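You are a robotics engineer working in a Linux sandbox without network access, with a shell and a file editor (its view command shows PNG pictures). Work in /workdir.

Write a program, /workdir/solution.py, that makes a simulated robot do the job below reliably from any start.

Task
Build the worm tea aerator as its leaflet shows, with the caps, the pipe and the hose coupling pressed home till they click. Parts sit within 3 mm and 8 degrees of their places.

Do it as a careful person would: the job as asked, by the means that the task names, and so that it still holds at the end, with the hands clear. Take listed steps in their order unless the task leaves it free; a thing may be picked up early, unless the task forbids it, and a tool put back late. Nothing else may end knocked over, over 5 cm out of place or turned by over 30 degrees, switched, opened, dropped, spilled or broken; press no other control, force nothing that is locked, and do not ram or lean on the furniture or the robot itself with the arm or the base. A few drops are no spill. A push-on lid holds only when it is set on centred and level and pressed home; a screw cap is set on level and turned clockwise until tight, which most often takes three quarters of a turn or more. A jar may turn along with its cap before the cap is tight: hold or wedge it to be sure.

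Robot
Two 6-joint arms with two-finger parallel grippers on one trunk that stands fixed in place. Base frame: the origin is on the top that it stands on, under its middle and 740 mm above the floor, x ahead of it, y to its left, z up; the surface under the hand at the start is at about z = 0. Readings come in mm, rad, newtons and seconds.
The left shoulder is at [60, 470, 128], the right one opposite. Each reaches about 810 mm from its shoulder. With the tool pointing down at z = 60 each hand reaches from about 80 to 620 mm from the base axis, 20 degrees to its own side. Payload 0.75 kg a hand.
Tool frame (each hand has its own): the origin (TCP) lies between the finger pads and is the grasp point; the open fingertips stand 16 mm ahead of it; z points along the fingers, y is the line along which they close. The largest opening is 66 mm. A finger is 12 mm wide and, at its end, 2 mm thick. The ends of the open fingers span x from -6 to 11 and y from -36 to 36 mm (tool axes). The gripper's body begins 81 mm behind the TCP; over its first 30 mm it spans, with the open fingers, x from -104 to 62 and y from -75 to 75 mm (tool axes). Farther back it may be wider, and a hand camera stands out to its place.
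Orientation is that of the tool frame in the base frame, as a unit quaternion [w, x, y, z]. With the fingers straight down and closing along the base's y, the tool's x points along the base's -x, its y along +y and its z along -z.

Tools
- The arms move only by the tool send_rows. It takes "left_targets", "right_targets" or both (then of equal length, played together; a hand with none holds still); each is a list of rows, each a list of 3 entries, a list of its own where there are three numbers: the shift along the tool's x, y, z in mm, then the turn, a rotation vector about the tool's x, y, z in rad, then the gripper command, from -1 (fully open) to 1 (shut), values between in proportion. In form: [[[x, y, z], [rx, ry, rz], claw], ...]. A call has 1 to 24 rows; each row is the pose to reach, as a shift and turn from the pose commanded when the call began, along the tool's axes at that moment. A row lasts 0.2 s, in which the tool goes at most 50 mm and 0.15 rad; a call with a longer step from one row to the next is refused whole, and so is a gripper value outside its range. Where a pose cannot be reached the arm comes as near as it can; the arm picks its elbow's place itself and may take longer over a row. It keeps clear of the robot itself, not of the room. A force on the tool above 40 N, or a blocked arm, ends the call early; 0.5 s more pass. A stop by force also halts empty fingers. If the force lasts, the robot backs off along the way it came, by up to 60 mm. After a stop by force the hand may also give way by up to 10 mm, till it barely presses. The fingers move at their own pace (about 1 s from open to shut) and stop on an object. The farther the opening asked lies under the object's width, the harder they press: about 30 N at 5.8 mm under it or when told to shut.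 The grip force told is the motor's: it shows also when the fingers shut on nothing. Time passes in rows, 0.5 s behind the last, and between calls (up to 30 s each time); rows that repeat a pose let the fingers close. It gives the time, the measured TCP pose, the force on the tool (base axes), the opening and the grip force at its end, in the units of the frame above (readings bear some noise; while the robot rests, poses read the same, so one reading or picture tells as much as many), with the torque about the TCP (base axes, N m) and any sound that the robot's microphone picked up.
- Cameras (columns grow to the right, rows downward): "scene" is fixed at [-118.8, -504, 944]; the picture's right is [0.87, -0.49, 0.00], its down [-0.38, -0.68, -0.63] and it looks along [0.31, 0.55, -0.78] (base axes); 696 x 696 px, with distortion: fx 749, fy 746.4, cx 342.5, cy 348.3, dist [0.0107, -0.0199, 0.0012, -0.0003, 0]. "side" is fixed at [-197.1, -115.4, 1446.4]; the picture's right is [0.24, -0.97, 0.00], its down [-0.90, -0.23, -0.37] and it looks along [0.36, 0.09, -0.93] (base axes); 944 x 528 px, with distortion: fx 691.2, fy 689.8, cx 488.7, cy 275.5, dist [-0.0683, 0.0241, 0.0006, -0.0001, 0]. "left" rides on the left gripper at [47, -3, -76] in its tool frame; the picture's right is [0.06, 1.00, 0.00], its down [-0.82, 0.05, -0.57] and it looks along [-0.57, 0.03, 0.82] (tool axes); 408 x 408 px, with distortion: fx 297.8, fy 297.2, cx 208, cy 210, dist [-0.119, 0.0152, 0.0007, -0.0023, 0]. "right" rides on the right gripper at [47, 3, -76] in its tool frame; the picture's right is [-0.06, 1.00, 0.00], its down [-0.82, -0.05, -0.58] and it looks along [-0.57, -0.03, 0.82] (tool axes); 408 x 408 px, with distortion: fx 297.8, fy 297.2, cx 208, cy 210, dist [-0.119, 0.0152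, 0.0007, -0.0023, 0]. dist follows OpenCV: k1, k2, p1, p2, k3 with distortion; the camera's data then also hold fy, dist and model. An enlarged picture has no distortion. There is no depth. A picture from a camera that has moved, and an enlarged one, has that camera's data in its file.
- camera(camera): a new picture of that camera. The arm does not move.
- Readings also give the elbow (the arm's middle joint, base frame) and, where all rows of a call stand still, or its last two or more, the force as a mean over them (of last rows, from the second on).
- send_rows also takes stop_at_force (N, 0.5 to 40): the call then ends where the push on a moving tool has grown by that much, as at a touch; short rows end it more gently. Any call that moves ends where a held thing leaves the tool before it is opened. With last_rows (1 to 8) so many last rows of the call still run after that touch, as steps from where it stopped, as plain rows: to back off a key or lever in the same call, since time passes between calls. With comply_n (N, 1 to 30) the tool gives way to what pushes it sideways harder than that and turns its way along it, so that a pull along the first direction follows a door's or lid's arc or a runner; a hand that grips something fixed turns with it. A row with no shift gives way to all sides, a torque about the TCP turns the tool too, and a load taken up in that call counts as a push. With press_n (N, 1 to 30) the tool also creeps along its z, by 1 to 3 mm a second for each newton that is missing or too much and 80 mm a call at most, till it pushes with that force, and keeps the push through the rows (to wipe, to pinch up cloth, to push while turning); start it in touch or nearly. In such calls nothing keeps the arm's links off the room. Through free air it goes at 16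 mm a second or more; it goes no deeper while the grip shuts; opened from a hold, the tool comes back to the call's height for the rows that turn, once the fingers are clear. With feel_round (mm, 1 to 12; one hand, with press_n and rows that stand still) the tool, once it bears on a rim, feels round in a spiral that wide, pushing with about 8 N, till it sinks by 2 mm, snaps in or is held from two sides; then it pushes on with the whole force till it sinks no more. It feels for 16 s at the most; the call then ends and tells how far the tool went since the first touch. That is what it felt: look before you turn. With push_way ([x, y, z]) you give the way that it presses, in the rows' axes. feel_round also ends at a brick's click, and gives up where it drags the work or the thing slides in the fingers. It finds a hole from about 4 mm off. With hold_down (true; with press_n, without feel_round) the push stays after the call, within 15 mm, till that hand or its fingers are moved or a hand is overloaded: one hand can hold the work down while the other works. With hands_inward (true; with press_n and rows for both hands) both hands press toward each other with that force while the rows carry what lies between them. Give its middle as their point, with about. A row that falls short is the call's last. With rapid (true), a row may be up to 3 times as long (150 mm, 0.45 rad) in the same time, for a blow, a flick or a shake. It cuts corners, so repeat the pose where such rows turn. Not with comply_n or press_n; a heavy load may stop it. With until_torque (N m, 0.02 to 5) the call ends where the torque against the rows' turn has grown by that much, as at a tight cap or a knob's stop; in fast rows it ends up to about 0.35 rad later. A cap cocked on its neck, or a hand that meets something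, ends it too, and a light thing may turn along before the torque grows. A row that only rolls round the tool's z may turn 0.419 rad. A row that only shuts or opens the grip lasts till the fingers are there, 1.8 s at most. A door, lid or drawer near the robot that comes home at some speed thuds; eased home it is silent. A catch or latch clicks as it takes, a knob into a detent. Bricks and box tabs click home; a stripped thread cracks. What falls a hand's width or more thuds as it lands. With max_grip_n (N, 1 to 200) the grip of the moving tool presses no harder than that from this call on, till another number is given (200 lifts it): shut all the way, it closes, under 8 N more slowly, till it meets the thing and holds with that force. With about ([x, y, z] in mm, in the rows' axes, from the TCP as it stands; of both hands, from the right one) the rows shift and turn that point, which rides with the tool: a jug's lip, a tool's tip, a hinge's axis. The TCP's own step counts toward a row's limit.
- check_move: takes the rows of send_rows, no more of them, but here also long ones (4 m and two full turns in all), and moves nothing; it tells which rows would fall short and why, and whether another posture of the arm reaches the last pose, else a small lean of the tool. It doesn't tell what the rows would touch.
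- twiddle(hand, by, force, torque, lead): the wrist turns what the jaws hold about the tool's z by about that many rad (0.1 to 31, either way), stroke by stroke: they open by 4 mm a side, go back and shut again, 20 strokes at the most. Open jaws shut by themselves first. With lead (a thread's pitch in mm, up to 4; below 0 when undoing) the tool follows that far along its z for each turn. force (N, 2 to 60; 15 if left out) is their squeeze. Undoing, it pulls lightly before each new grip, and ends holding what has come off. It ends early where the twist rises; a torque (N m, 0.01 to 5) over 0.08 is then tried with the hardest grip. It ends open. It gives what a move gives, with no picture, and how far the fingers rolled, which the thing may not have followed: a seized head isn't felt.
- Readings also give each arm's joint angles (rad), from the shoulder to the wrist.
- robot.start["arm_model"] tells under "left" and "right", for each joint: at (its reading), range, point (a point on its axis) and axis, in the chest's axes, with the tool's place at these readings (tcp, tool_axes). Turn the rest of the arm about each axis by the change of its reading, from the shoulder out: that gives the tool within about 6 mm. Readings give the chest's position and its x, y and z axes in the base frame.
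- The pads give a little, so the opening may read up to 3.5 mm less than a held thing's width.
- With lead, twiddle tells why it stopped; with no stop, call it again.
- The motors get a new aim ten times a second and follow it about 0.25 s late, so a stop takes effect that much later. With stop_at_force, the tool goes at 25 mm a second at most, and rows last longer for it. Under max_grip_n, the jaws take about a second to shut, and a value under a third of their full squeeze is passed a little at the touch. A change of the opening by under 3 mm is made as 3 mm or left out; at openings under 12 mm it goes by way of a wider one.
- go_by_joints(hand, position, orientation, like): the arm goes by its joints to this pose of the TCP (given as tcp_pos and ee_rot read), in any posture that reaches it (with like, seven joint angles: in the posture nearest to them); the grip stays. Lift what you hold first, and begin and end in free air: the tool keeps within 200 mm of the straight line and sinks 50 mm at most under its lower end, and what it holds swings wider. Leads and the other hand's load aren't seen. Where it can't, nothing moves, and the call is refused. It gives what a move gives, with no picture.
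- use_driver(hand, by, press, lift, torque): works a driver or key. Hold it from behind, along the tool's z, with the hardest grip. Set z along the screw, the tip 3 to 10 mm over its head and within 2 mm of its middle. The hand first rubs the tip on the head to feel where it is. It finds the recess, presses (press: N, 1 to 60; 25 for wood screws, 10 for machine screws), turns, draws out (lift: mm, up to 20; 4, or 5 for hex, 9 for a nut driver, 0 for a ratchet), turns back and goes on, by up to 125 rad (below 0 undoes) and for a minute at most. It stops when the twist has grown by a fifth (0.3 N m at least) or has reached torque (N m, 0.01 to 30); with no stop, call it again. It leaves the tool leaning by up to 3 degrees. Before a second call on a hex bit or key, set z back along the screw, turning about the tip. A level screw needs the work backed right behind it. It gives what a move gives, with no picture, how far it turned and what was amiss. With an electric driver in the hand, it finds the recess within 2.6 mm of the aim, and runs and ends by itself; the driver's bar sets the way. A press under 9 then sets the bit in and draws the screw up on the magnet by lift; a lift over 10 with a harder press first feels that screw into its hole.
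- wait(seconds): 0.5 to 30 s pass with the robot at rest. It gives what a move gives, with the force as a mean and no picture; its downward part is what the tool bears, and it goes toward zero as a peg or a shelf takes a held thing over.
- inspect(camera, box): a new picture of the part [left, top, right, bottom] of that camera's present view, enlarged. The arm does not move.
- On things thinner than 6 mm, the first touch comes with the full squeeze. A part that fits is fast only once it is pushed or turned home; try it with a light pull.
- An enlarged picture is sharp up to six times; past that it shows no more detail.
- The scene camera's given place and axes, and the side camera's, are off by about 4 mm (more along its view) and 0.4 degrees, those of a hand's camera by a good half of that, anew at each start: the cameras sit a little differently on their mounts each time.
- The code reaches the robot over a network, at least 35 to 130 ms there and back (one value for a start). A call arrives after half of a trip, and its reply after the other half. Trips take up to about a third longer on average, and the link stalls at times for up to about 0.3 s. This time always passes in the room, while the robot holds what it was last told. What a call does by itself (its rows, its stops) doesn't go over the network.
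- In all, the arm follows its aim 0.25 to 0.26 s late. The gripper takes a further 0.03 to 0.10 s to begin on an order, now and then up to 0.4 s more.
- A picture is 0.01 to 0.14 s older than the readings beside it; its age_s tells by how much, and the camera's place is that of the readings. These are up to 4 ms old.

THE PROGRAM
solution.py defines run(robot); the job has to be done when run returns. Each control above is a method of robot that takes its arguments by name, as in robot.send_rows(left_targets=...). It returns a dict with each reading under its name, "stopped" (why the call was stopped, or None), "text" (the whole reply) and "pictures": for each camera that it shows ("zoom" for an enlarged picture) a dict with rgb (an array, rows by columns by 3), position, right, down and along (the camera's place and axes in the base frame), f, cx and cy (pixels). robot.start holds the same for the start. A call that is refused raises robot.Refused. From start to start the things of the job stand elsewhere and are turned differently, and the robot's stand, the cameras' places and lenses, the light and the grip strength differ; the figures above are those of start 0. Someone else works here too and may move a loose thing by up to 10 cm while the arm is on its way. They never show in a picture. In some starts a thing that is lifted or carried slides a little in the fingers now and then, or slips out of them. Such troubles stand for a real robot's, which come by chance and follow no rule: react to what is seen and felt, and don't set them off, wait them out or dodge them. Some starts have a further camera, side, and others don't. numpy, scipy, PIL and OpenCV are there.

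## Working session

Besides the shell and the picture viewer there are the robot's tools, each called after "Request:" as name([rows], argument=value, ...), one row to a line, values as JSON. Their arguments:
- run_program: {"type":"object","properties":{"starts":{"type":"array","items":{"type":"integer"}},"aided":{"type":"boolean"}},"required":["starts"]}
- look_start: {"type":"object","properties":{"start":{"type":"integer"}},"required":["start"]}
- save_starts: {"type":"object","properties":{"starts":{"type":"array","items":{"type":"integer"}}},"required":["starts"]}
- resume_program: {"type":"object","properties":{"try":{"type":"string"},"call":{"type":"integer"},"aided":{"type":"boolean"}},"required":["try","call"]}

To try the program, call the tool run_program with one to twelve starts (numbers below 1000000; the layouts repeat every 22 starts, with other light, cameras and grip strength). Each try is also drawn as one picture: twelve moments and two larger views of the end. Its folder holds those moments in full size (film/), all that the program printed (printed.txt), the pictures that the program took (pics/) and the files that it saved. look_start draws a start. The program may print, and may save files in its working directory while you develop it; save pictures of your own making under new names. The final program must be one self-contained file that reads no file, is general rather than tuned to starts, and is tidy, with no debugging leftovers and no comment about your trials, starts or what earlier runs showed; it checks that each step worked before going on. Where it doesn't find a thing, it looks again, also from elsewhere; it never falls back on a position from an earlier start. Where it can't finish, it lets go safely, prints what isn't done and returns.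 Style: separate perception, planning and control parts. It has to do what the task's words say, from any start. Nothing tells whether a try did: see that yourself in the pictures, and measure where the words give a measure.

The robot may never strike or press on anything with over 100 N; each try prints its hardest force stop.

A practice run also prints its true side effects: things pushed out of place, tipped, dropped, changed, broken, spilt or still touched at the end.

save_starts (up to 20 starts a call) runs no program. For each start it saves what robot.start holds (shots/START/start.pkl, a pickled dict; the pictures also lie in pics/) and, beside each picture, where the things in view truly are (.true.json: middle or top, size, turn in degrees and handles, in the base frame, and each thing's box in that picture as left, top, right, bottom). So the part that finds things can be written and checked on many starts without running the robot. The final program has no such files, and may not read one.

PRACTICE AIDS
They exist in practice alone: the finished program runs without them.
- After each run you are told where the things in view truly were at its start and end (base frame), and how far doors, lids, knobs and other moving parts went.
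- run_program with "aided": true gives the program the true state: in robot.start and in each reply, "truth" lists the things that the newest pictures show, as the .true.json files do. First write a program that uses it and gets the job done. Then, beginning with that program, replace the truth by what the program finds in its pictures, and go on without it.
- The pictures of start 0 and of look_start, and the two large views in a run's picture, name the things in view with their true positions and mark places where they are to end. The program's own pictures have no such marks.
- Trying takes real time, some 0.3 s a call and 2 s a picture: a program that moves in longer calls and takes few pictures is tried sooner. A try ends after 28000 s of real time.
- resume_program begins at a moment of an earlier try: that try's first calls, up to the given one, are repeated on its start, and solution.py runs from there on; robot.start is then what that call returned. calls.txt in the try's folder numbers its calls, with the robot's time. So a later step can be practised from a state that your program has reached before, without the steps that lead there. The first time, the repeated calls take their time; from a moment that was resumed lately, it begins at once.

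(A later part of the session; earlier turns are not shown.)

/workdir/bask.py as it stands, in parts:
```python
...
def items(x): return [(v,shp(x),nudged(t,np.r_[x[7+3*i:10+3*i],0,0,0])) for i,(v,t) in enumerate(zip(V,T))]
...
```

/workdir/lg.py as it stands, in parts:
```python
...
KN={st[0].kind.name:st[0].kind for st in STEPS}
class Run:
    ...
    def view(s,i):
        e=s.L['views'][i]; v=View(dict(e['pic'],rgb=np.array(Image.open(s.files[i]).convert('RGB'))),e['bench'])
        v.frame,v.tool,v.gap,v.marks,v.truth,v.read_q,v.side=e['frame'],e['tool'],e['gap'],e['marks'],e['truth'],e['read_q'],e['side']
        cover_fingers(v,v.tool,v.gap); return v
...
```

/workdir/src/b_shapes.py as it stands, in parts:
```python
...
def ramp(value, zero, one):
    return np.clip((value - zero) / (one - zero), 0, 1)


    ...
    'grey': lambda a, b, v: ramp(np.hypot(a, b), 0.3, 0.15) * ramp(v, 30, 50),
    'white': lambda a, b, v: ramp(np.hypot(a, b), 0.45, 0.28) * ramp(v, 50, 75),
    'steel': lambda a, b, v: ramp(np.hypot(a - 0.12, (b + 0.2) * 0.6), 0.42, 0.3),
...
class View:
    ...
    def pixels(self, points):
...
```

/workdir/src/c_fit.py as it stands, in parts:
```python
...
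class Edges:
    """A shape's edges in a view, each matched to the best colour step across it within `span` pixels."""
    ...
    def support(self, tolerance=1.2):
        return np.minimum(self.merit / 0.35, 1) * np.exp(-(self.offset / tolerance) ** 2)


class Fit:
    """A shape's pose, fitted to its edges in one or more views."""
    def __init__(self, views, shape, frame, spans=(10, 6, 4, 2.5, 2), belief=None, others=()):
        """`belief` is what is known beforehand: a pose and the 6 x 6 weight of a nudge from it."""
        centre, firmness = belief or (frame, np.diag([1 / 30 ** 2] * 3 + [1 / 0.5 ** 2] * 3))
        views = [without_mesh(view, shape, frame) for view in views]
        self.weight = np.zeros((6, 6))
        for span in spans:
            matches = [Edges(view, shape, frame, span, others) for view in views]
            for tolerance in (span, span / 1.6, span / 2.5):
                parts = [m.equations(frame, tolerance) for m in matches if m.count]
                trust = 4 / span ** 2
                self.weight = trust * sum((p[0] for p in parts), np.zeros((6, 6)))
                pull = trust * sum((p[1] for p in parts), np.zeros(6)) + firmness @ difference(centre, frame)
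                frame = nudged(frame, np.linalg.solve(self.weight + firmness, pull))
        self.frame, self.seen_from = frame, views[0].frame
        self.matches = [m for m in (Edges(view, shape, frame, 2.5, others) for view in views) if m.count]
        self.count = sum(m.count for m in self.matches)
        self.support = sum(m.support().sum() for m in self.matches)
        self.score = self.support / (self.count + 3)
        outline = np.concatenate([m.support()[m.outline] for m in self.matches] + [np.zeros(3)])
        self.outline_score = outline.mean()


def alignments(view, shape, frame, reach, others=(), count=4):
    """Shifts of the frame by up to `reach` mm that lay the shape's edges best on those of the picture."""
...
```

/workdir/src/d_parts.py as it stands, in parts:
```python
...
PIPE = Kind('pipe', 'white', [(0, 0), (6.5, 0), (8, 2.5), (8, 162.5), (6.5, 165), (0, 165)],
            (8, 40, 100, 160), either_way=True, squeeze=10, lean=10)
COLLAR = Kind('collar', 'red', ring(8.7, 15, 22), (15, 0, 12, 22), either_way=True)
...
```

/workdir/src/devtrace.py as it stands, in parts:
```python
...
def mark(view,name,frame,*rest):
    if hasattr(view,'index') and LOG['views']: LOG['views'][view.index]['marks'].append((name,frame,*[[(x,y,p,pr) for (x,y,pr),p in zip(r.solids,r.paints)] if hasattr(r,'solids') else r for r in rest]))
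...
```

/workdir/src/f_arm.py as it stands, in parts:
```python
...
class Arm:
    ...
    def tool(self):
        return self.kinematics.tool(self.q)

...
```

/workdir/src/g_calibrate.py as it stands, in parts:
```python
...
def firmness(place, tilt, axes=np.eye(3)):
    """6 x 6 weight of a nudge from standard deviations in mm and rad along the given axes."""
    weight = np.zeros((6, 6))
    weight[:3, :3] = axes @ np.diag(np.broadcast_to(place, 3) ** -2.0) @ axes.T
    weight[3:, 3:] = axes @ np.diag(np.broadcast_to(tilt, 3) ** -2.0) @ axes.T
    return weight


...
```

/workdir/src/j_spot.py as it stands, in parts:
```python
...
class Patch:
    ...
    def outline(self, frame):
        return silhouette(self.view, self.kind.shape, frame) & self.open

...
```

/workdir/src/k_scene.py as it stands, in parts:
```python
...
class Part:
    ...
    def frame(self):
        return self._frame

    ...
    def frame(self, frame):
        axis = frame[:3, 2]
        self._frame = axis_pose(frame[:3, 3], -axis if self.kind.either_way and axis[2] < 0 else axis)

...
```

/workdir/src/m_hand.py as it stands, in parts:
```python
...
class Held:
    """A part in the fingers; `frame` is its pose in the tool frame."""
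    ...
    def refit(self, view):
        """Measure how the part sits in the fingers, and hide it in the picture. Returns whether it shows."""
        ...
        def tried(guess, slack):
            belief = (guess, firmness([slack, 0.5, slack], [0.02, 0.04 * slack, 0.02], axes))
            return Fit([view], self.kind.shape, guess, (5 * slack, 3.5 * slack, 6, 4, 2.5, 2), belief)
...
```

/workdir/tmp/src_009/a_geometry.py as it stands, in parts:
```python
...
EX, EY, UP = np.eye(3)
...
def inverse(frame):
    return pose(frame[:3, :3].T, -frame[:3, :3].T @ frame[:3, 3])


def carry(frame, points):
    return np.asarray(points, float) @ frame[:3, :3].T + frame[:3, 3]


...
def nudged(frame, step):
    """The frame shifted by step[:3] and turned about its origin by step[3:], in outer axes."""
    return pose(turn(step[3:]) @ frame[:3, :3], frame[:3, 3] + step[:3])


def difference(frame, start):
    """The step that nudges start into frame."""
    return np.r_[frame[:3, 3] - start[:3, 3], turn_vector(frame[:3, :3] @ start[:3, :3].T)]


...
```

```bash
cd /workdir && cat lg.py tmp/p1.py plan1.py tr.sh; cat tmp/q1.py
```

```text
"""lg.py run v1 v2 ... : overlays of logged fits"""
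from meas import *
import n_job as J
from n_job import *
KN={st[0].kind.name:st[0].kind for st in STEPS}
class Run:
    def __init__(s,name):
        s.dir=glob.glob('/workdir/runs/'+name)[0]; s.L=pickle.load(open(s.dir+'/log.pkl','rb'))
        s.files=[f for f in sorted(glob.glob(s.dir+'/pics/*.png'),key=lambda f:int(os.path.basename(f).split('_')[0])) if not os.path.basename(f).startswith('000_')]
    def view(s,i):
        e=s.L['views'][i]; v=View(dict(e['pic'],rgb=np.array(Image.open(s.files[i]).convert('RGB'))),e['bench'])
        v.frame,v.tool,v.gap,v.marks,v.truth,v.read_q,v.side=e['frame'],e['tool'],e['gap'],e['marks'],e['truth'],e['read_q'],e['side']
        cover_fingers(v,v.tool,v.gap); return v
    def shape(s,m):
        if m[0]=='base':
            return Shape(*m[4]) if isinstance(m[4],list) else base_shape([])
        return KN[m[0].replace('held ','')].shape
    def overlay(s,i,up=1):
        v=s.view(i); im=cv2.resize(v.rgb,None,fx=up,fy=up,interpolation=cv2.INTER_CUBIC)
        for m in v.marks: draw(v,s.shape(m),m[1],im,up)
        return im,'%d '%i+' '.join('%s %.2f'%(m[0][:4],m[2]) for m in v.marks)[:50]
if __name__=='__main__':
    R=None; out=[]
    for a in sys.argv[1:]:
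        if 'start' in a: R=Run(a)
        elif a[0]=='r': out.append((R.view(int(a[1:])).rgb,a))
        else: out.append(R.overlay(int(a)))
    mont([o[0] for o in out],'tmp/m.png',min(len(out),4),408 if len(out)<5 else 360,[o[1] for o in out])
import sys; sys.path.insert(0,'/workdir')
from lg import *
out=[];lab=[]
for run,i in (('013_start2',105),('013_start2',106),('013_start2',110),('012_start1',28)):
    R=Run(run); v=R.view(i); m=[m for m in v.marks if m[0].startswith('held')][0]
    im=cv2.resize(np.clip((v.rgb/255.)**.6*300,0,255).astype(np.uint8),None,fx=2,fy=2,interpolation=cv2.INTER_CUBIC)
    c=cv2.findContours(cv2.resize(v.covered,None,fx=2,fy=2).round().astype(np.uint8),cv2.RETR_LIST,cv2.CHAIN_APPROX_NONE)[0]; cv2.drawContours(im,c,-1,(0,128,255),1)
    E=Edges(v,PIPE.shape,m[1],2.5)
    for p,s in zip(v.pixels(carry(m[1],E.points)),E.support()): cv2.circle(im,tuple(((p+.5)*2).astype(int).tolist()),2,(int(255*(1-s)),int(255*s),0),-1)
    out.append(im[:,250:570]); lab.append(str(i))
cv2.imwrite('tmp/m.png',np.concatenate(out,1)[...,::-1])
from det import *
from l_grasp import *
def scene(s):
    f='tmp/scene%d.pkl'%s
    if not os.path.exists(f):
        sc,V,arms,t=build(s)
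        sg=[(v,fit_base(v,sc.base_shape,sc.base,20)) for v in V if v.tag in('base','find')]
        sc.calibrate(list(arms.values()),[Sighting(v,f,True) for v,f in sg if f])
        for v in V: arms[v.side].place_view(v)
        S=[v for v in V if v.tag in('survey','find')]
        pickle.dump(dict(base=sc.base,boards=[(b.frame,b.pegs is LARGE_PEGS) for b in find_boards(S)],leaf=find_leaflets(S),pots=find_pots(S),loose=[(p.kind.name,p.frame) for p in sc.loose],arms={k:(a.errors,a.mount_error,a.told_mount) for k,a in arms.items()}),open(f,'wb'))
    D=pickle.load(open(f,'rb')); sc=Scene(); K={st[0].kind.name:st[0].kind for st in STEPS}
    sc.base,sc.leaflets,sc.pots=D['base'],D['leaf'],D['pots']; sc.boards=[Board(f,LARGE_PEGS if l else SMALL_PEGS) for f,l in D['boards']]
    sc.loose=[Part(K[n],f) for n,f in D['loose'] if abs(f[1,3])<590]
    sc.loose+=[Part(PIPE,pose(None,carry(b.frame,HOLDER)+UP*91.5)) for b in sc.boards if b.pegs is LARGE_PEGS]
    class R: start=start(s)
    arms=[Arm(R,k) for k in('left','right')]
    for a in arms:
        a.errors,a.mount_error,a.told_mount=D['arms'][a.side]
        a.read_q=a.kinematics.posture(pose(tool_axes(0,-10*DEG),a.kinematics.shoulder*[1,1,0]+[220,0,270]))
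    return sc,arms
if __name__=='__main__':
  for s in map(int,sys.argv[1:]):
    sc,arms=scene(s); P=Planner(sc,arms); t=time.time(); out=[]
    for seats in STEPS:
        kind=seats[0].kind; o=[]
        for seat in sorted(seats,key=lambda st:-norm(carry(sc.base,st.frame[:3,3])-arms[0].kinematics.shoulder)):
            parts=[p for p in sc.loose if p.kind is kind]
            pl=P.direct(parts,seat)
            if pl is None: o.append('NONE(%s)'%','.join('%d'%(angle_between(p.axis,UP)/DEG) for p in parts)); parts and sc.loose.remove(max(parts,key=lambda p:angle_between(p.axis,UP)))
            else:
                sc.loose.remove(pl.part); pu=P.seating(pl.arm,seat,pl.grip)
                o.append('%s l%d c%.1f d%d'%(pl.arm.side[0],round(pl.lean/DEG),pl.cost,pu.drop))
            sc.set_built(seat)
        out.append(kind.name[:4]+': '+', '.join(o))
    print(s,'%.0fs'%(time.time()-t),' | '.join(out))
#!/bin/bash
# tr.sh run_start [from_time] : condensed trace
grep -E "survey|take|staging|set down|done|TROUBLE|heard|searched|pushed" runs/$1/trace.txt | sed 's/  */ /g' | awk -v t=${2:-0} '$1>=t' | cut -c1-${3:-130}
import sys; sys.path.insert(0,'/workdir')
from plan1 import *
sc,arms=scene(8); P=Planner(sc,arms)
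for st in STEPS[0]+STEPS[1]+STEPS[2]:
    if not(st.kind is CAP and norm(carry(sc.base,st.frame[:3,3])[:2]-[275,11])<20): sc.set_built(st)
    else: seat=st
sc.loose=[p for p in sc.loose if p.kind not in(GASKET,STONE,CAP)]
c=Part(CAP,axis_pose([119,120,12.3],[.17,-.99,0])); sc.loose.append(c)
t=time.time(); pl=P.direct([c],seat); print(time.time()-t,pl.lean/DEG,pl.cost,pl.arm.side,pl.arm.kinematics.posture(pl.tool))
a=pl.arm; g=shifted(pl.tool,pl.back*STAND_OFF); q=a.kinematics.posture(g); print(q,g)
for gap in (66,37):
  for h in (0,35,70,120,180,260): 
    qq=a.kinematics.raised(q,h) if h else q; W=np.linspace(q,qq,6); print(gap,h,room_along(a,W,hand_balls(gap),sc.things()+sc.floors()))
print(route(a,q,hand_balls(66),sc.things()+sc.floors()))
```

```bash
cd /workdir && python3 tmp/p1.py && grep -n -A14 "take pipe" runs/013_start2/trace.txt | cut -c1-170 | head -60
```

```text
278: 723.6 c380 v102 take pipe [ 384.45 -389.39   92.88] [ 0. -0.  1.] right lean 10.00 cost 0.00
279- 725.8 c382 v103    follow 0.74 0.73 90 [-0.46 -0.23  0.63]
280- 729.1 c384 v104    follow 0.74 0.77 132 [ 1.06  0.43 -1.96]
281- 729.1 c384 v104    near look [1.06 0.43 0.04] 0.00
282- 733.7 c386 v104    grasp miss [-0.44  0.16 -0.05]
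283- 733.7 c386 v104    grasp miss [-0.44  0.16 -0.05]
284- 734.7 c387 v104    gap 14.40 squeeze 27.90
285- 738.9 c388 v104    seating lean 10.11 drop 0.00 q [ 1.02  0.42  1.32  0.    1.23 -0.  ] cost 0.00
286- 743.8 c390 v105    held 0.57 95 [ 0.7  -0.36 -0.06  0.37 -0.57 -0.07]
287- 743.8 c390 v105    base 0.66 452 [ 0.28 -0.36  0.97 -0.05  0.01 -0.13]
288- 743.8 c390 v105    over seat [-0.22 -0.47 21.08]
289- 745.7 c392 v106    held 0.63 95 [  1.72   0.01   2.48   0.13 -10.06  -0.02]
290- 745.7 c392 v106    base 0.65 463 [-0.05 -0.06  0.99 -0.09  0.04 -0.  ]
291- 745.7 c392 v106    over seat [ 7.02 10.72  6.2 ]
292- 753.6 c396 v107    held 0.57 101 [ 0.37  0.39  0.81 -0.57  2.38  0.01]
--
328: 819.6 c433 v114 take pipe [ 384.62 -389.54   91.5 ] [0. 0. 1.] right lean 10.00 cost 0.00
329- 824.6 c435 v115    follow 0.17 0.18 92 [ 1.21 -0.46  0.31]
330- 829.6 c437 v116    follow 0.13 0.12 90 [ 0.89 -1.38 -0.21]
331- 829.6 c437 v116 TROUBLE Missing the pipe is not where it was
332- 840.0 c441 v118    pipe 0.00 0 [0. 0. 0. 0. 0. 0.]
333- 840.0 c441 v118    searched [326.3  -38.35  10.  ] [(387, -391, 92)]
334: 840.0 c441 v118 take pipe [ 386.55 -391.26   91.5 ] [0. 0. 1.] right lean 10.00 cost 0.00
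335- 845.1 c443 v119    follow 0.23 0.22 94 [0.13 0.01 0.11]
336- 850.1 c445 v120    follow 0.13 0.12 91 [ 0.47 -0.08  0.02]
337- 850.1 c445 v120 TROUBLE Missing the pipe is not where it was
338- 858.4 c449 v122    pipe 0.00 0 [0. 0. 0. 0. 0. 0.]
339- 858.4 c449 v122    searched [326.3  -38.35  10.  ] [(386, -391, 92)]
340: 858.4 c449 v122 take pipe [ 386.29 -391.12   91.5 ] [0. 0. 1.] right lean 10.00 cost 0.00
341- 868.0 c452 v123    follow 0.18 0.18 91 [0.13 0.8  0.11]
342- 873.0 c454 v124    follow 0.14 0.14 90 [ 0.09 -0.67 -0.15]
343- 873.0 c454 v124 TROUBLE Missing the pipe is not where it was
344- 886.2 c459 v126    pipe 0.00 0 [0. 0. 0. 0. 0. 0.]
345- 886.2 c459 v126    searched [326.3  -38.35  10.  ] [(386, -391, 92)]
346: 886.2 c459 v126 take pipe [ 386.34 -390.94   91.5 ] [0. 0. 1.] right lean 10.00 cost 0.00
347- 892.3 c461 v127    follow 0.19 0.20 93 [0.16 1.35 0.09]
348- 897.3 c463 v128    follow 0.14 0.12 92 [0.54 1.04 0.25]
349- 897.3 c463 v128 TROUBLE Missing the pipe is not where it was
350- 917.6 c469 v130    pipe 0.00 0 [0. 0. 0. 0. 0. 0.]
351- 917.6 c469 v130    searched [326.3  -38.35  10.  ] [(386, -391, 92)]
352: 917.6 c469 v130 take pipe [ 386.47 -390.96   91.5 ] [0. 0. 1.] right lean 10.00 cost 0.00
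353- 922.6 c471 v131    follow 0.20 0.21 93 [0.4  0.92 0.15]
354- 927.5 c473 v132    follow 0.14 0.12 91 [ 1.14 -0.27  0.01]
355- 927.5 c473 v132 TROUBLE Missing the pipe is not where it was
356- 938.0 c477 v134    pipe 0.00 0 [0. 0. 0. 0. 0. 0.]
357- 938.0 c477 v134    searched [326.3  -38.35  10.  ] [(386, -391, 92)]
358: 938.0 c477 v134 take pipe [ 386.33 -391.22   91.5 ] [0. 0. 1.] right lean 10.00 cost 0.00
359- 943.1 c479 v135    follow 0.22 0.21 94 [0.07 0.3  0.01]
360- 948.1 c481 v136    follow 0.12 0.11 90 [ 0.57 -0.45  0.01]
361- 948.1 c481 v136 TROUBLE Missing the pipe is not where it was
362- 956.3 c485 v138    pipe 0.00 0 [0. 0. 0. 0. 0. 0.]
363- 956.3 c485 v138    searched [326.3  -38.35  10.  ] [(387, -391, 92)]
364: 956.3 c485 v138 take pipe [ 386.55 -390.93   91.5 ] [0. 0. 1.] right lean 10.00 cost 0.00
365- 965.4 c488 v139    follow 0.21 0.21 94 [-0.05  0.03  0.07]
366- 970.4 c490 v140    follow 0.14 0.13 92 [1.13 0.18 0.14]
367- 970.4 c490 v140 TROUBLE Missing the pipe is not where it was
368- 983.7 c495 v142    pipe 0.00 0 [0. 0. 0. 0. 0. 0.]
369- 983.7 c495 v142    searched [326.3  -38.35  10.  ] [(386, -391, 92)]
370: 983.7 c495 v142 take pipe [ 386.29 -391.23   91.5 ] [0. 0. 1.] right lean 10.00 cost 0.00
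371- 990.0 c497 v143    follow 0.20 0.19 92 [-0.1  -0.64  0.1 ]
```

View /workdir/tmp/m.png

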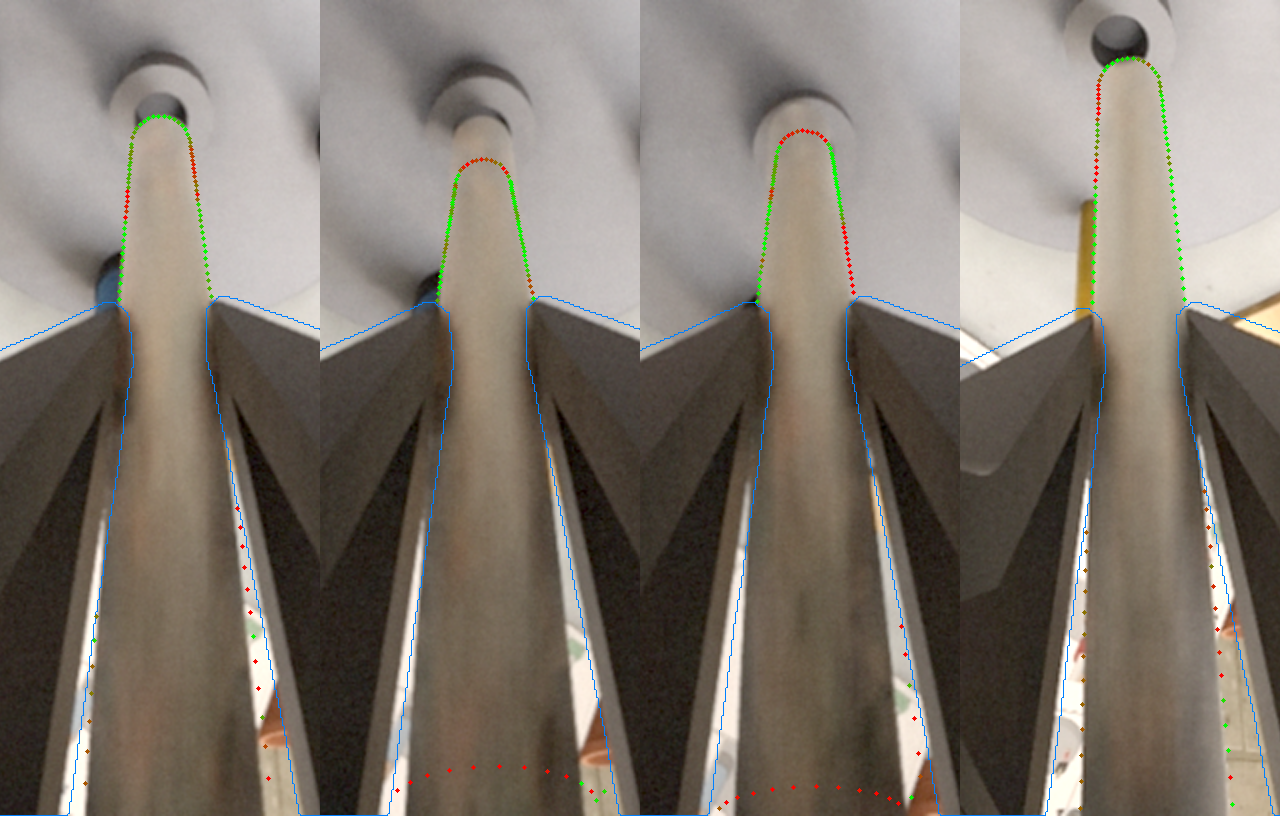

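```bash
cd /workdir && python3 lg.py 013_start2 r103 r104 104 r115
```

```text
(no output)
```

View /workdir/tmp/m.png

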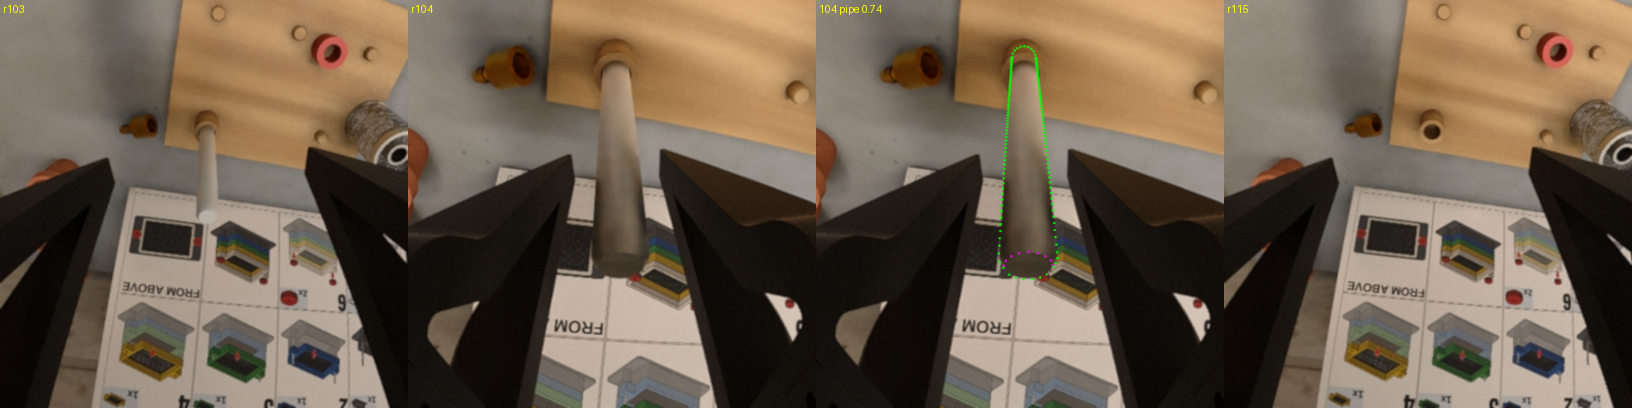

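```bash
cd /workdir && python3 tmp/q1.py 2>&1 | cut -c1-150; ./tr.sh 013_start8 480 150 | head -40
```

```text
Traceback (most recent call last):
  File "/workdir/tmp/q1.py", line 9, in <module>
    t=time.time(); pl=P.direct([c],seat); print(time.time()-t,pl.lean/DEG,pl.cost,pl.arm.side,pl.arm.kinematics.posture(pl.tool))
                                                              ^^^^^^^
AttributeError: 'NoneType' object has no attribute 'lean'
 527.6 c270 v77 done stone False 0.48
 527.6 c270 v77 take cap [195.25 90.93 8.5 ] [0.01 0. 1. ] left lean 30.00 cost 0.93
 577.9 c293 v81 [left send_rows] heard: snap
 584.4 c298 v82 done cap True -0.01
 584.4 c298 v82 take cap [260.1 128.57 17.29] [-0. -0. 1.] left lean 20.00 cost 0.62
 625.1 c318 v86 [left send_rows] heard: snap
 631.8 c323 v87 done cap True 1.15
 631.8 c323 v87 take cap [220.81 317.87 16.83] [-0. -0. 1.] left lean 10.00 cost 0.68
 667.6 c341 v91 [left send_rows] heard: snap
 674.0 c346 v92 done cap True -0.11
 674.0 c346 v92 staging
 674.0 c346 v92 take cap [172.98 211.58 8.5 ] [-0.01 -0.02 -1. ] left lean 136.00 cost 3.22
 703.3 c359 v95 set down [120.29 118.95 12.2 ] [-0.77 -0.64 0.01] force [0. 0.5 1.6]
 706.9 c361 v95 staging
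 706.9 c361 v95 take cap [120.29 118.95 12.2 ] [-0.77 -0.64 0.01] left lean 110.00 cost 2.15
 740.1 c375 v98 set down [119.1 119.75 12.33] [ 0.17 -0.99 0. ] force [-0.8 -1.7 1.8]
 743.7 c377 v98 take cap [119.1 119.75 12.33] [ 0.17 -0.99 0. ] left lean 45.00 cost 4.13
 746.5 c379 v99 TROUBLE Trouble no clear way
 746.5 c379 v99 take cap [120.14 119.18 11.71] [ 0.18 -0.98 -0.01] left lean 45.00 cost 3.78
 749.4 c381 v100 TROUBLE Trouble no clear way
 749.4 c381 v100 take cap [120.06 118.84 11.4 ] [ 0.17 -0.98 -0.01] left lean 45.00 cost 3.89
 752.0 c383 v101 TROUBLE Trouble no clear way
 752.0 c383 v101 take cap [119.89 119.2 11.32] [ 0.18 -0.98 -0.01] left lean 45.00 cost 3.84
 754.7 c385 v102 TROUBLE Trouble no clear way
 754.7 c385 v102 take cap [120.14 119.33 11.5 ] [ 0.17 -0.98 -0.01] left lean 45.00 cost 3.84
 757.4 c387 v103 TROUBLE Trouble no clear way
 761.7 c389 v104 searched [322.3 -38.37 10. ] []
 767.2 c391 v105 searched [322.3 -38.37 10. ] []
 771.5 c393 v106 searched [270. 0. 10.] []
 774.2 c395 v107 searched [420. 0. 10.] []
 782.2 c398 v108 searched [ 270. -175. 10.] []
 786.1 c400 v109 searched [ 420. -175. 10.] []
 791.1 c402 v110 searched [110. 0. 10.] [(119, 121, 13)]
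 791.1 c402 v110 take cap [118.86 121.46 13.37] [-0.21 0.13 0.97] right lean 30.00 cost 0.61
 791.1 c402 v110 TROUBLE Trouble no clear way
 791.1 c402 v110 take cap [118.86 121.46 13.37] [-0.21 0.13 0.97] right lean 30.00 cost 0.61
 791.1 c402 v110 TROUBLE Trouble no clear way
 791.1 c402 v110 take cap [118.86 121.46 13.37] [-0.21 0.13 0.97] right lean 30.00 cost 0.61
 791.1 c402 v110 TROUBLE Trouble no clear way
 791.1 c402 v110 take cap [118.86 121.46 13.37] [-0.21 0.13 0.97] right lean 30.00 cost 0.61
```

```bash
cd /workdir && ./tr.sh 013_start0 0 150 | grep -v "done" | tail -n +8 | head -40; cat det.py | head -60
```

```text
 282.3 c152 v52 take stone [279.24 374.09 31.51] [0. 0.01 1. ] left lean 20.00 cost 0.16
 327.8 c176 v58 take stone [348.16 492. 22.87] [-0. -0. 1.] left lean 10.00 cost 0.18
 368.2 c197 v64 take stone [351.73 368.8 30.85] [-0. -0.01 1. ] left lean 10.00 cost 0.18
 411.2 c222 v70 take stone [401.01 498.67 23.76] [-0. -0. 1.] left lean 10.00 cost 0.18
 455.1 c247 v76 take cap [220.04 317.86 17.93] [-0.01 -0. 1. ] left lean 10.00 cost 0.63
 508.9 c275 v81 [left send_rows] heard: snap
 515.5 c280 v82 take cap [196.95 271.06 7.64] [-0.01 0.01 1. ] left lean 10.00 cost 0.73
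 554.1 c297 v86 [left send_rows] heard: snap
 560.8 c302 v87 take cap [189.58 386.93 8.98] [ 0.02 -0.06 1. ] left lean 10.00 cost 0.79
 604.9 c322 v89 TROUBLE Trouble the fingers did not close on the cap
 604.9 c322 v89 take cap [194.88 436.92 8.02] [ 0. -0.01 1. ] left lean 0.00 cost 1.04
 673.5 c342 v91 TROUBLE Trouble the fingers did not close on the cap
 673.5 c342 v91 take cap [190.08 385.64 8.02] [ 0.01 -0. 1. ] left lean 10.00 cost 0.77
 759.9 c366 v93 TROUBLE Trouble the fingers did not close on the cap
 759.9 c366 v93 take cap [194.67 436.77 9.32] [-0.01 -0.01 1. ] left lean 0.00 cost 1.42
 848.2 c390 v95 TROUBLE Trouble the fingers did not close on the cap
 848.2 c390 v95 take cap [190.2 386.39 7.18] [-0.01 -0. 1. ] left lean 10.00 cost 0.77
 939.2 c414 v97 TROUBLE Trouble the fingers did not close on the cap
 939.2 c414 v97 take cap [195.29 436.12 8.27] [-0. -0. 1.] left lean 0.00 cost 1.42
1027.7 c438 v99 TROUBLE Trouble the fingers did not close on the cap
1027.7 c438 v99 take cap [190.39 386.34 7.1 ] [-0.02 0. 1. ] left lean 10.00 cost 0.77
1118.6 c462 v101 TROUBLE Trouble the fingers did not close on the cap
1118.6 c462 v101 take cap [195.1 435.98 8.61] [-0. -0. 1.] left lean 0.00 cost 1.42
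1207.4 c486 v103 TROUBLE Trouble the fingers did not close on the cap
1207.4 c486 v103 take cap [190.83 386.47 7.05] [-0.02 -0. 1. ] left lean 10.00 cost 0.76
1297.5 c510 v105 TROUBLE Trouble the fingers did not close on the cap
1297.5 c510 v105 take cap [195.48 436.03 8.3 ] [ 0. -0.01 1. ] left lean 0.00 cost 1.42
1384.5 c534 v107 TROUBLE Trouble the fingers did not close on the cap
1384.5 c534 v107 staging
1384.5 c534 v107 take cap [ 370.36 -274.37 20.32] [ 0.13 -0.3 -0.95] right lean 110.00 cost 3.75
1399.7 c539 v109 TROUBLE Trouble the cap has moved
1399.7 c539 v109 staging
1399.7 c539 v109 take cap [ 369.51 -278.26 23.09] [ 0.11 -0.19 -0.98] right lean -110.00 cost 4.34
1417.7 c545 v111 TROUBLE Trouble the cap has moved
1417.7 c545 v111 staging
1417.7 c545 v111 take cap [ 365.37 -275.66 21.39] [-0.16 -0.09 -0.98] right lean 141.00 cost 5.87
1436.3 c551 v113 TROUBLE Trouble the cap has moved
1436.3 c551 v113 staging
1436.3 c551 v113 take cap [ 361.13 -274.57 23.78] [-0.18 -0.04 -0.98] right lean 141.00 cost 4.63
1453.3 c557 v115 TROUBLE Trouble the cap has moved
from meas import *
from k_scene import *
import time
NM={'rubber gasket':GASKET,'air stone':STONE,'stone cap':CAP,'air pipe':PIPE,'spacer collar':COLLAR,'mesh basket':BASKET,'basket lid':LID}
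def build(s):
    V,arms,base=survey(RUNS[s]); S=[v for v in V if v.tag in('survey','find')]
    sc=Scene(); sc.base=base; sc.boards=find_boards(S); sc.leaflets=find_leaflets(S); sc.pots=find_pots(S); sc.log=[]
    t=time.time()
    for k in (SEARCH_ORDER[:1],SEARCH_ORDER[1:]):
        for v in S: sc.observe(v,k)
    return sc,V,arms,time.time()-t
def compare(s,sc,verbose=True):
    T=[t for t in truth(s) if t['name'] in NM and t['name']!='air pipe']; used=[]; out=[]
    for t in T:
        c=np.array(t['centre']); P=[p for p in sc.loose if p.kind is NM[t['name']] and norm(p.middle-c)<25]
        if not P: out.append('MISS %s %s'%(t['name'],c)); continue
        p=min(P,key=lambda p:norm(p.middle-c)); used.append(p); tilt=angle_between(p.axis,UP)/DEG; tt=t['tilt']
        if p.kind.either_way: tt=min(tt,180-tt)
        if abs(tilt-tt)>8 or abs(p.middle[2]-c[2])>6: out.append('%s %s d%s tilt %d/%d n%d'%(p.kind.name,c,(p.middle-c).round(),tilt,tt,len(p.sightings)))
    for p in sc.loose:
        if p not in used: out.append('EXTRA %s %s %s n%d m%.2f'%(p.kind.name,p.middle.round(),p.axis.round(1),len(p.sightings),p.sharpness))
    print(s,*out,sep='\n   ')
def zooms(s,sc,V):
    T={tuple(t['centre']):t for t in truth(s)}; ms=[]
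    for i,v in enumerate(V):
        if not isinstance(v.tag,tuple) or v.tag[0]=='air pipe' or (v.tag[0]=='brass' and abs(v.tag[1][1])>600): continue
        k=NM.get(v.tag[0],COUPLING); c=np.array(v.tag[1]); sc.log=[]; t0=time.time()
        seen=[p for p in sc.observe(v,[k],True) if norm(p.middle-c)<28]
        if not seen: print('   zoom',i,'none',k.name,c,[(np.round(l[3:],2)) for l in sc.log]); continue
        f=seen[0].sightings[-1][1]; tilt=angle_between(f.frame[:3,2],UP)/DEG; tt=90 if k is COUPLING else T[v.tag[1]]['tilt']
        if k.either_way: tt=min(tt,180-tt); tilt=min(tilt,180-tilt)
        ms.append((k.name[:3],round(float(f.merit),2)))
        if abs(tilt-tt)>3.5 or f.merit<1.05: print('   zoom',i,k.name,c,'tilt %d/%d'%(tilt,tt),'score %.2f iou %.2f t %.1f'%(f.score,f.overlap,time.time()-t0))
if __name__=='__main__':
    for s in map(int,sys.argv[1:]):
        sc,V,arms,t=build(s); print('time',round(t,1)); compare(s,sc); sc.find_pipe([v for v in V if v.tag in('survey','find')]); print('   pipe',[p.middle for p in sc.parts(PIPE)],open('trace.txt').readlines()[-1].strip())
```

```bash
cd /workdir && python3 - <<'EOF'
import re
def sub(f,a,b,n=1):
    s=open('src/'+f).read(); assert s.count(a)>=1,(f,a); 
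    assert n==0 or s.count(a)==n,(f,a,s.count(a))
    open('src/'+f,'w').write(s.replace(a,b))
open('ed.py','w').write('''def sub(f,a,b,n=1):
    s=open('/workdir/src/'+f).read(); assert s.count(a)>=1,(f,a)
    assert n==0 or s.count(a)==n,(f,a,s.count(a))
    open('/workdir/src/'+f,'w').write(s.replace(a,b))
def between(f,a,b,new):
    """replace from the start of a up to (not including) b; b=None -> end of file"""
    s=open('/workdir/src/'+f).read(); assert s.count(a)==1,(f,a,s.count(a)); i=s.index(a)
    j=len(s) if b is None else s.index(b,i+len(a))
    open('/workdir/src/'+f,'w').write(s[:i]+new+s[j:])
''')
sub('c_fit.py','''        self.outline_score = outline.mean()
''','''        self.outline_score = outline.mean()
        ways = sum((np.c_[m.support(), np.ones(m.count)].T @ m.across ** 2 for m in self.matches), np.zeros((2, 2)))
        self.even_score = np.mean(ways[0] / (ways[1] + 1.5))           # upright and level edges count alike
''')
sub('d_parts.py','(8, 40, 100, 160)','(8, 40, 122, 160)')
sub('b_shapes.py',"ramp(np.hypot(a, b), 0.45, 0.28) * ramp(v, 50, 75)","ramp(np.hypot(a, b), 0.45, 0.28) * ramp(v, 35, 60)")
EOF
cat > tmp/p2.py <<'EOF'
import sys; sys.path.insert(0,'/workdir')
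from lg import *
import collections
S=collections.defaultdict(list)
for run in sorted(glob.glob('/workdir/runs/01[0-3]_start*')):
    try: R=Run(os.path.basename(run))
    except Exception as e: continue
    for i,e in enumerate(R.L['views']):
        for m in e['marks']:
            if m[0].startswith('held'):
                v=R.view(i); k=KN[m[0][5:]]; f=Fit([v],k.shape,m[1],(2,),(m[1],firmness(.3,.003)))
                S[k.name].append((f.score,f.even_score))
                if k is PIPE: print(run[-10:],i,'%.2f %.2f'%(f.score,f.even_score))
for k,v in S.items(): v=np.array(v); print(k,len(v),np.percentile(v[:,0],[0,10,50]),np.percentile(v[:,1],[0,10,50]))
EOF
python3 tmp/p2.py
```

```text
012_start0 28 0.77 0.51
012_start0 29 0.72 0.48
012_start1 28 0.69 0.68
012_start1 29 0.70 0.76
012_start3 30 0.64 0.71
012_start3 31 0.68 0.73
012_start4 30 0.71 0.75
012_start4 31 0.70 0.76
13_start10 101 0.69 0.72
13_start10 102 0.66 0.71
013_start2 105 0.60 0.66
013_start2 106 0.63 0.49
013_start2 107 0.57 0.45
013_start2 108 0.54 0.42
013_start2 109 0.51 0.39
013_start2 110 0.52 0.39
pipe 16 [0.51 0.53 0.67] [0.39 0.4  0.67]
collar 11 [0.8  0.82 0.95] [0.8  0.83 0.93]
basket 20 [0.2  0.3  0.44] [0.2  0.3  0.42]
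lid 11 [0.84 0.86 0.88] [0.84 0.86 0.88]
coupling 28 [0.67 0.69 0.76] [0.62 0.69 0.76]
gasket 48 [0.64 0.68 0.76] [0.63 0.69 0.75]
stone 52 [0.7  0.78 0.92] [0.71 0.79 0.92]
cap 32 [0.74 0.79 0.85] [0.75 0.79 0.85]
```

```bash
cd /workdir && sed -i "s/for run,i in .*/for run,i in (('012_start0',28),('012_start0',29),('013_start10',101),('012_start3',30)):/" tmp/p1.py && python3 tmp/p1.py && grep -A22 "take pipe" runs/012_start0/trace.txt | cut -c1-150 | tail -17
```

```text
 120.5 c68 v27    gap 14.60 squeeze 25.80
 124.7 c69 v27    seating lean 30.08 drop 0.00 q [ 1.11  0.51  1.25 -0.    0.85  0.  ] cost 0.33
 129.9 c71 v28    held 0.75 98 [ 1.01 -0.25 -0.4   0.2  -2.16 -0.1 ]
 129.9 c71 v28    base 0.92 132 [ 0.33 -0.37 -0.14 -0.08  0.06  0.06]
 129.9 c71 v28    over seat [-0.02  1.4  21.78]
 133.6 c74 v29    held 0.70 99 [-0.56  0.11  0.43 -0.03  0.43  0.02]
 133.6 c74 v29    base 0.91 151 [-0.02  0.19  0.1  -0.    0.01 -0.04]
 133.6 c74 v29    over seat [-0.48 -0.27  7.96]
 136.0 c75 v29    settled [ 0.51 -0.08  1.47]
 138.2 c76 v29    sunk [ 0.3  -0.79 -6.62] force [0.4 1.5 1.2] sight [ 0.22  0.4  -0.89]
 141.6 c78 v29    press 8 [0.25 0.07 1.5 ] [ 0.06 -0.04 -0.09] force [-3.1 -6.   4.5]
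 142.8 c79 v29    press 14 [ 0.25 -0.03  1.2 ] [ 0.06 -0.04 -0.09] force [-3.  -6.1 11. ]
 144.0 c80 v29    [right send_rows] heard: snap
 144.0 c80 v29    press 20 [ 0.3 -0.6  0.1] [-0.09 -0.   -0.1 ] force [ 0.3 -1.7 19.1]
 145.4 c81 v29    down 0.00 [ 0.03 -0.57  0.21] force [ 1.   0.5 -1.9]
 152.2 c85 v30    base 0.86 238 [-0.03  0.05 -0.41  0.03 -0.12 -0.05]
 152.2 c85 v30    check 0.79 0.78 89 [ 0.03  0.02  1.09 -0.24  0.   -0.  ]
```

View /workdir/tmp/m.png

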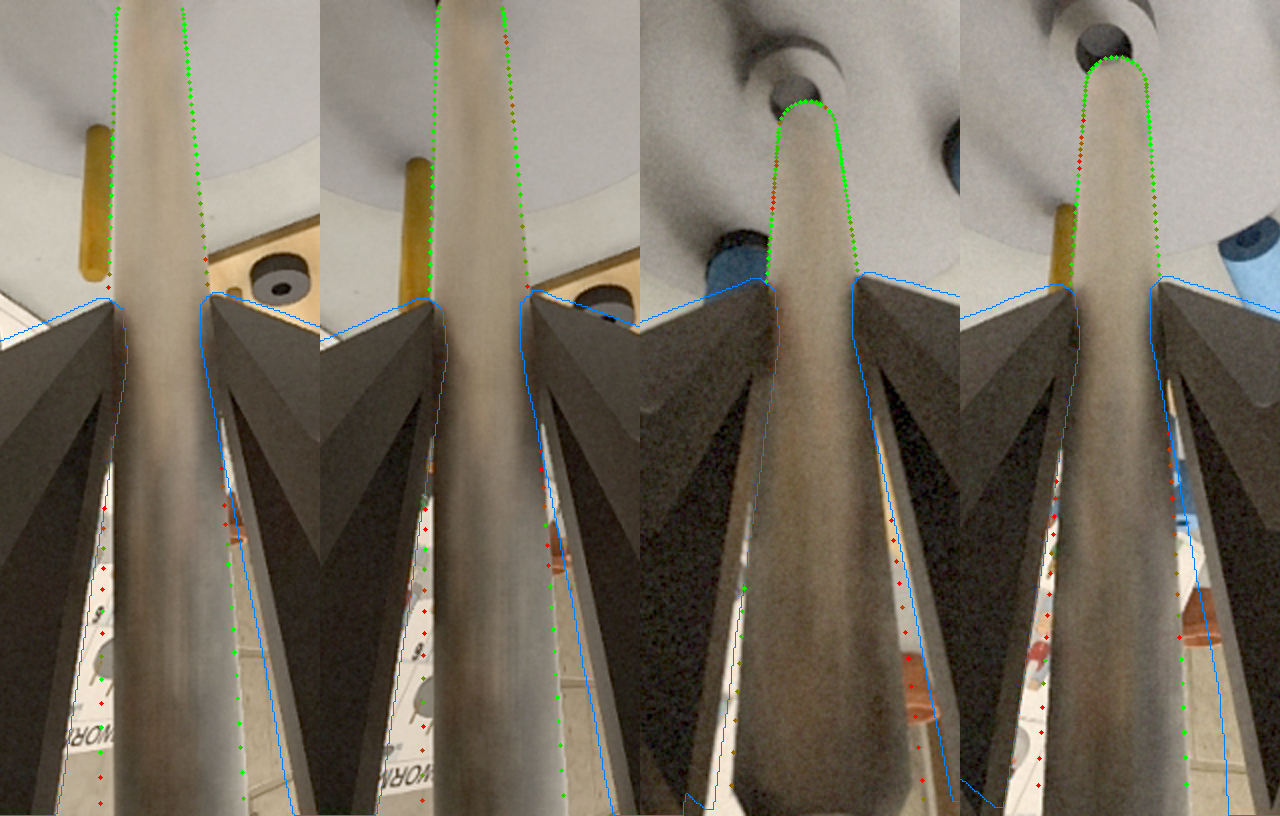

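```bash
cd /workdir && python3 - <<'EOF'
from ed import *
sub('b_shapes.py',"ramp(np.hypot(a, b), 0.45, 0.28) * ramp(v, 35, 60)","ramp(np.hypot(a, b), 0.6, 0.4)")
EOF
cat > tmp/p3.py <<'EOF'
import sys; sys.path.insert(0,'/workdir')
from lg import *
out=[]
for run,i,first in (('012_start0',28,28),('013_start10',101,101),('012_start3',30,30),('012_start1',28,28),('013_start2',105,105),('013_start2',106,105),('013_start2',110,105)):
    R=Run(run); v0=R.view(first); m=[m for m in v0.marks if m[0].startswith('held')][0]; v=R.view(i)
    h=Held(PIPE,inverse(v0.tool)@m[1]); f0=h.frame; cov=v.covered.copy()
    for k in range(2): h.refit(v); v.covered=cov
    fr=v.tool@h.frame; f=Fit([v],PIPE.shape,fr,(2,),(fr,firmness(.3,.003)))
    print(run,i,'%.2f %.2f'%(f.score,f.even_score),difference(h.frame,f0)*[1,1,1,57,57,57],'mouth',h.mouth-carry(f0,PIPE.mouth),'axis at z=3', (h.frame[:3,3]+h.frame[:3,2]*(3-h.frame[2,3])/h.frame[2,2])[:2])
    im=cv2.resize(np.clip((v.rgb/255.)**.6*300,0,255).astype(np.uint8),None,fx=1.5,fy=1.5,interpolation=cv2.INTER_CUBIC)
    E=Edges(v,PIPE.shape,fr,2.5)
    for p,s in zip(v.pixels(carry(fr,E.points)),E.support()): cv2.circle(im,tuple(((p+.5)*1.5).astype(int).tolist()),2,(int(255*(1-s)),int(255*s),0),-1)
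    out.append(im[:,210:410])
cv2.imwrite('tmp/m.png',np.concatenate(out,1)[...,::-1])
EOF
python3 - <<'EOF'
import sys; sys.path.insert(0,'/workdir')
from ed import *
between('m_hand.py','        if fit.score < (0.45 if self.kind is BASKET else 0.55):',"        mark(view, 'held '",'''        if fit.even_score < (0.45 if self.kind is BASKET else 0.58):
            for pitch, shift in itertools.product((-0.5, -0.25, -0.1, 0, 0.1, 0.25, 0.5), (0, -6)):
                other = tried(nudged(expected, np.r_[UP * shift, axes[:, 1] * pitch]), 4.0)
                fit = other if other.even_score > fit.even_score + 0.08 else fit
''')
EOF
python3 tmp/p3.py
```

```text
012_start0 28 0.74 0.63 [ 2.3   0.24  5.3   0.45  2.46 -0.25] mouth [ 5.4  -0.49  3.56] axis at z=3 [2.38 0.26]
013_start10 101 0.84 0.81 [-1.22 -0.16  0.36 -0.21  0.92  0.04] mouth [0.09 0.15 0.12] axis at z=3 [ 1.8  -0.26]
012_start3 30 0.78 0.79 [-0.76  0.11  0.84  0.1   0.61 -0.04] mouth [ 0.06 -0.04  0.54] axis at z=3 [-2.06  0.33]
012_start1 28 0.75 0.73 [-0.84 -0.05  0.33 -0.11  0.71  0.04] mouth [ 0.12  0.12 -0.02] axis at z=3 [ 1.41 -0.14]
013_start2 105 0.74 0.76 [-1.26 -0.17  0.04 -0.17  0.98  0.03] mouth [ 0.14  0.09 -0.2 ] axis at z=3 [ 0.91 -0.46]
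013_start2 106 0.69 0.75 [-1.24 -0.18 -0.04 -0.18  0.94  0.03] mouth [ 0.1   0.09 -0.28] axis at z=3 [ 0.96 -0.47]
013_start2 110 0.70 0.62 [-0.7  -0.17 -0.    0.14  3.52 -0.03] mouth [ 4.3  -0.37 -1.  ] axis at z=3 [ 0.68 -0.37]
```

View /workdir/tmp/m.png

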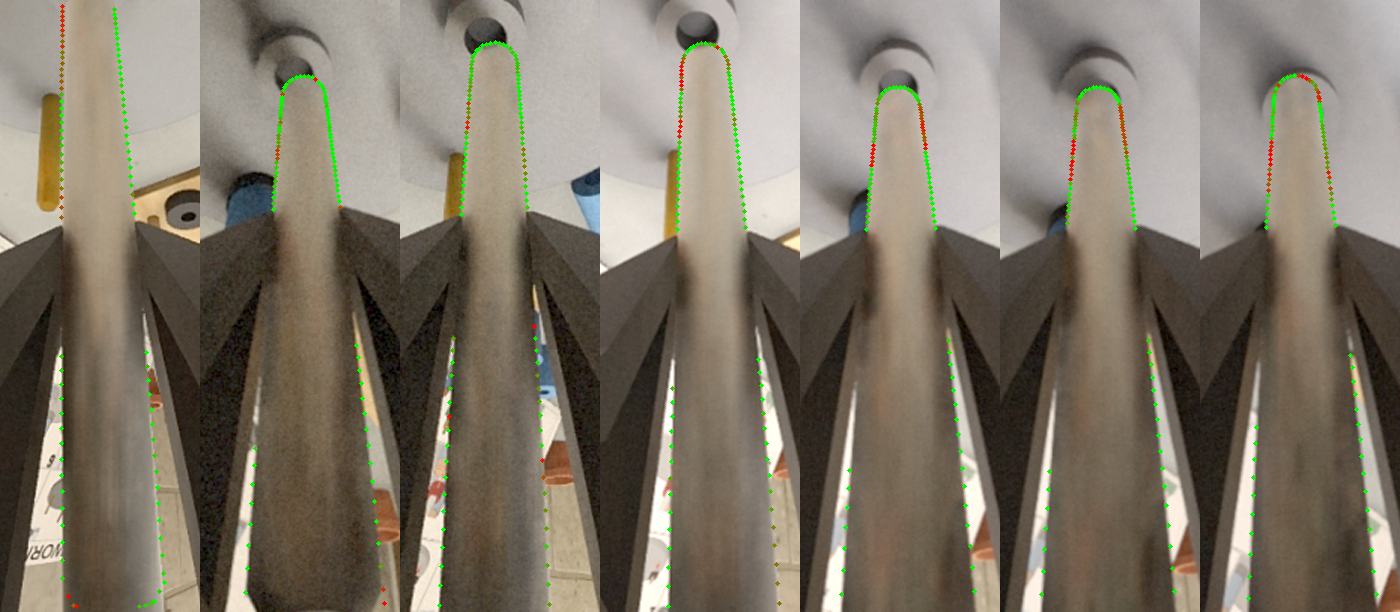

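```bash
cd /workdir && python3 lg.py 013_start2 r111 r113 r117 r118 r122 r126 r130 r134
```

```text
(no output)
```

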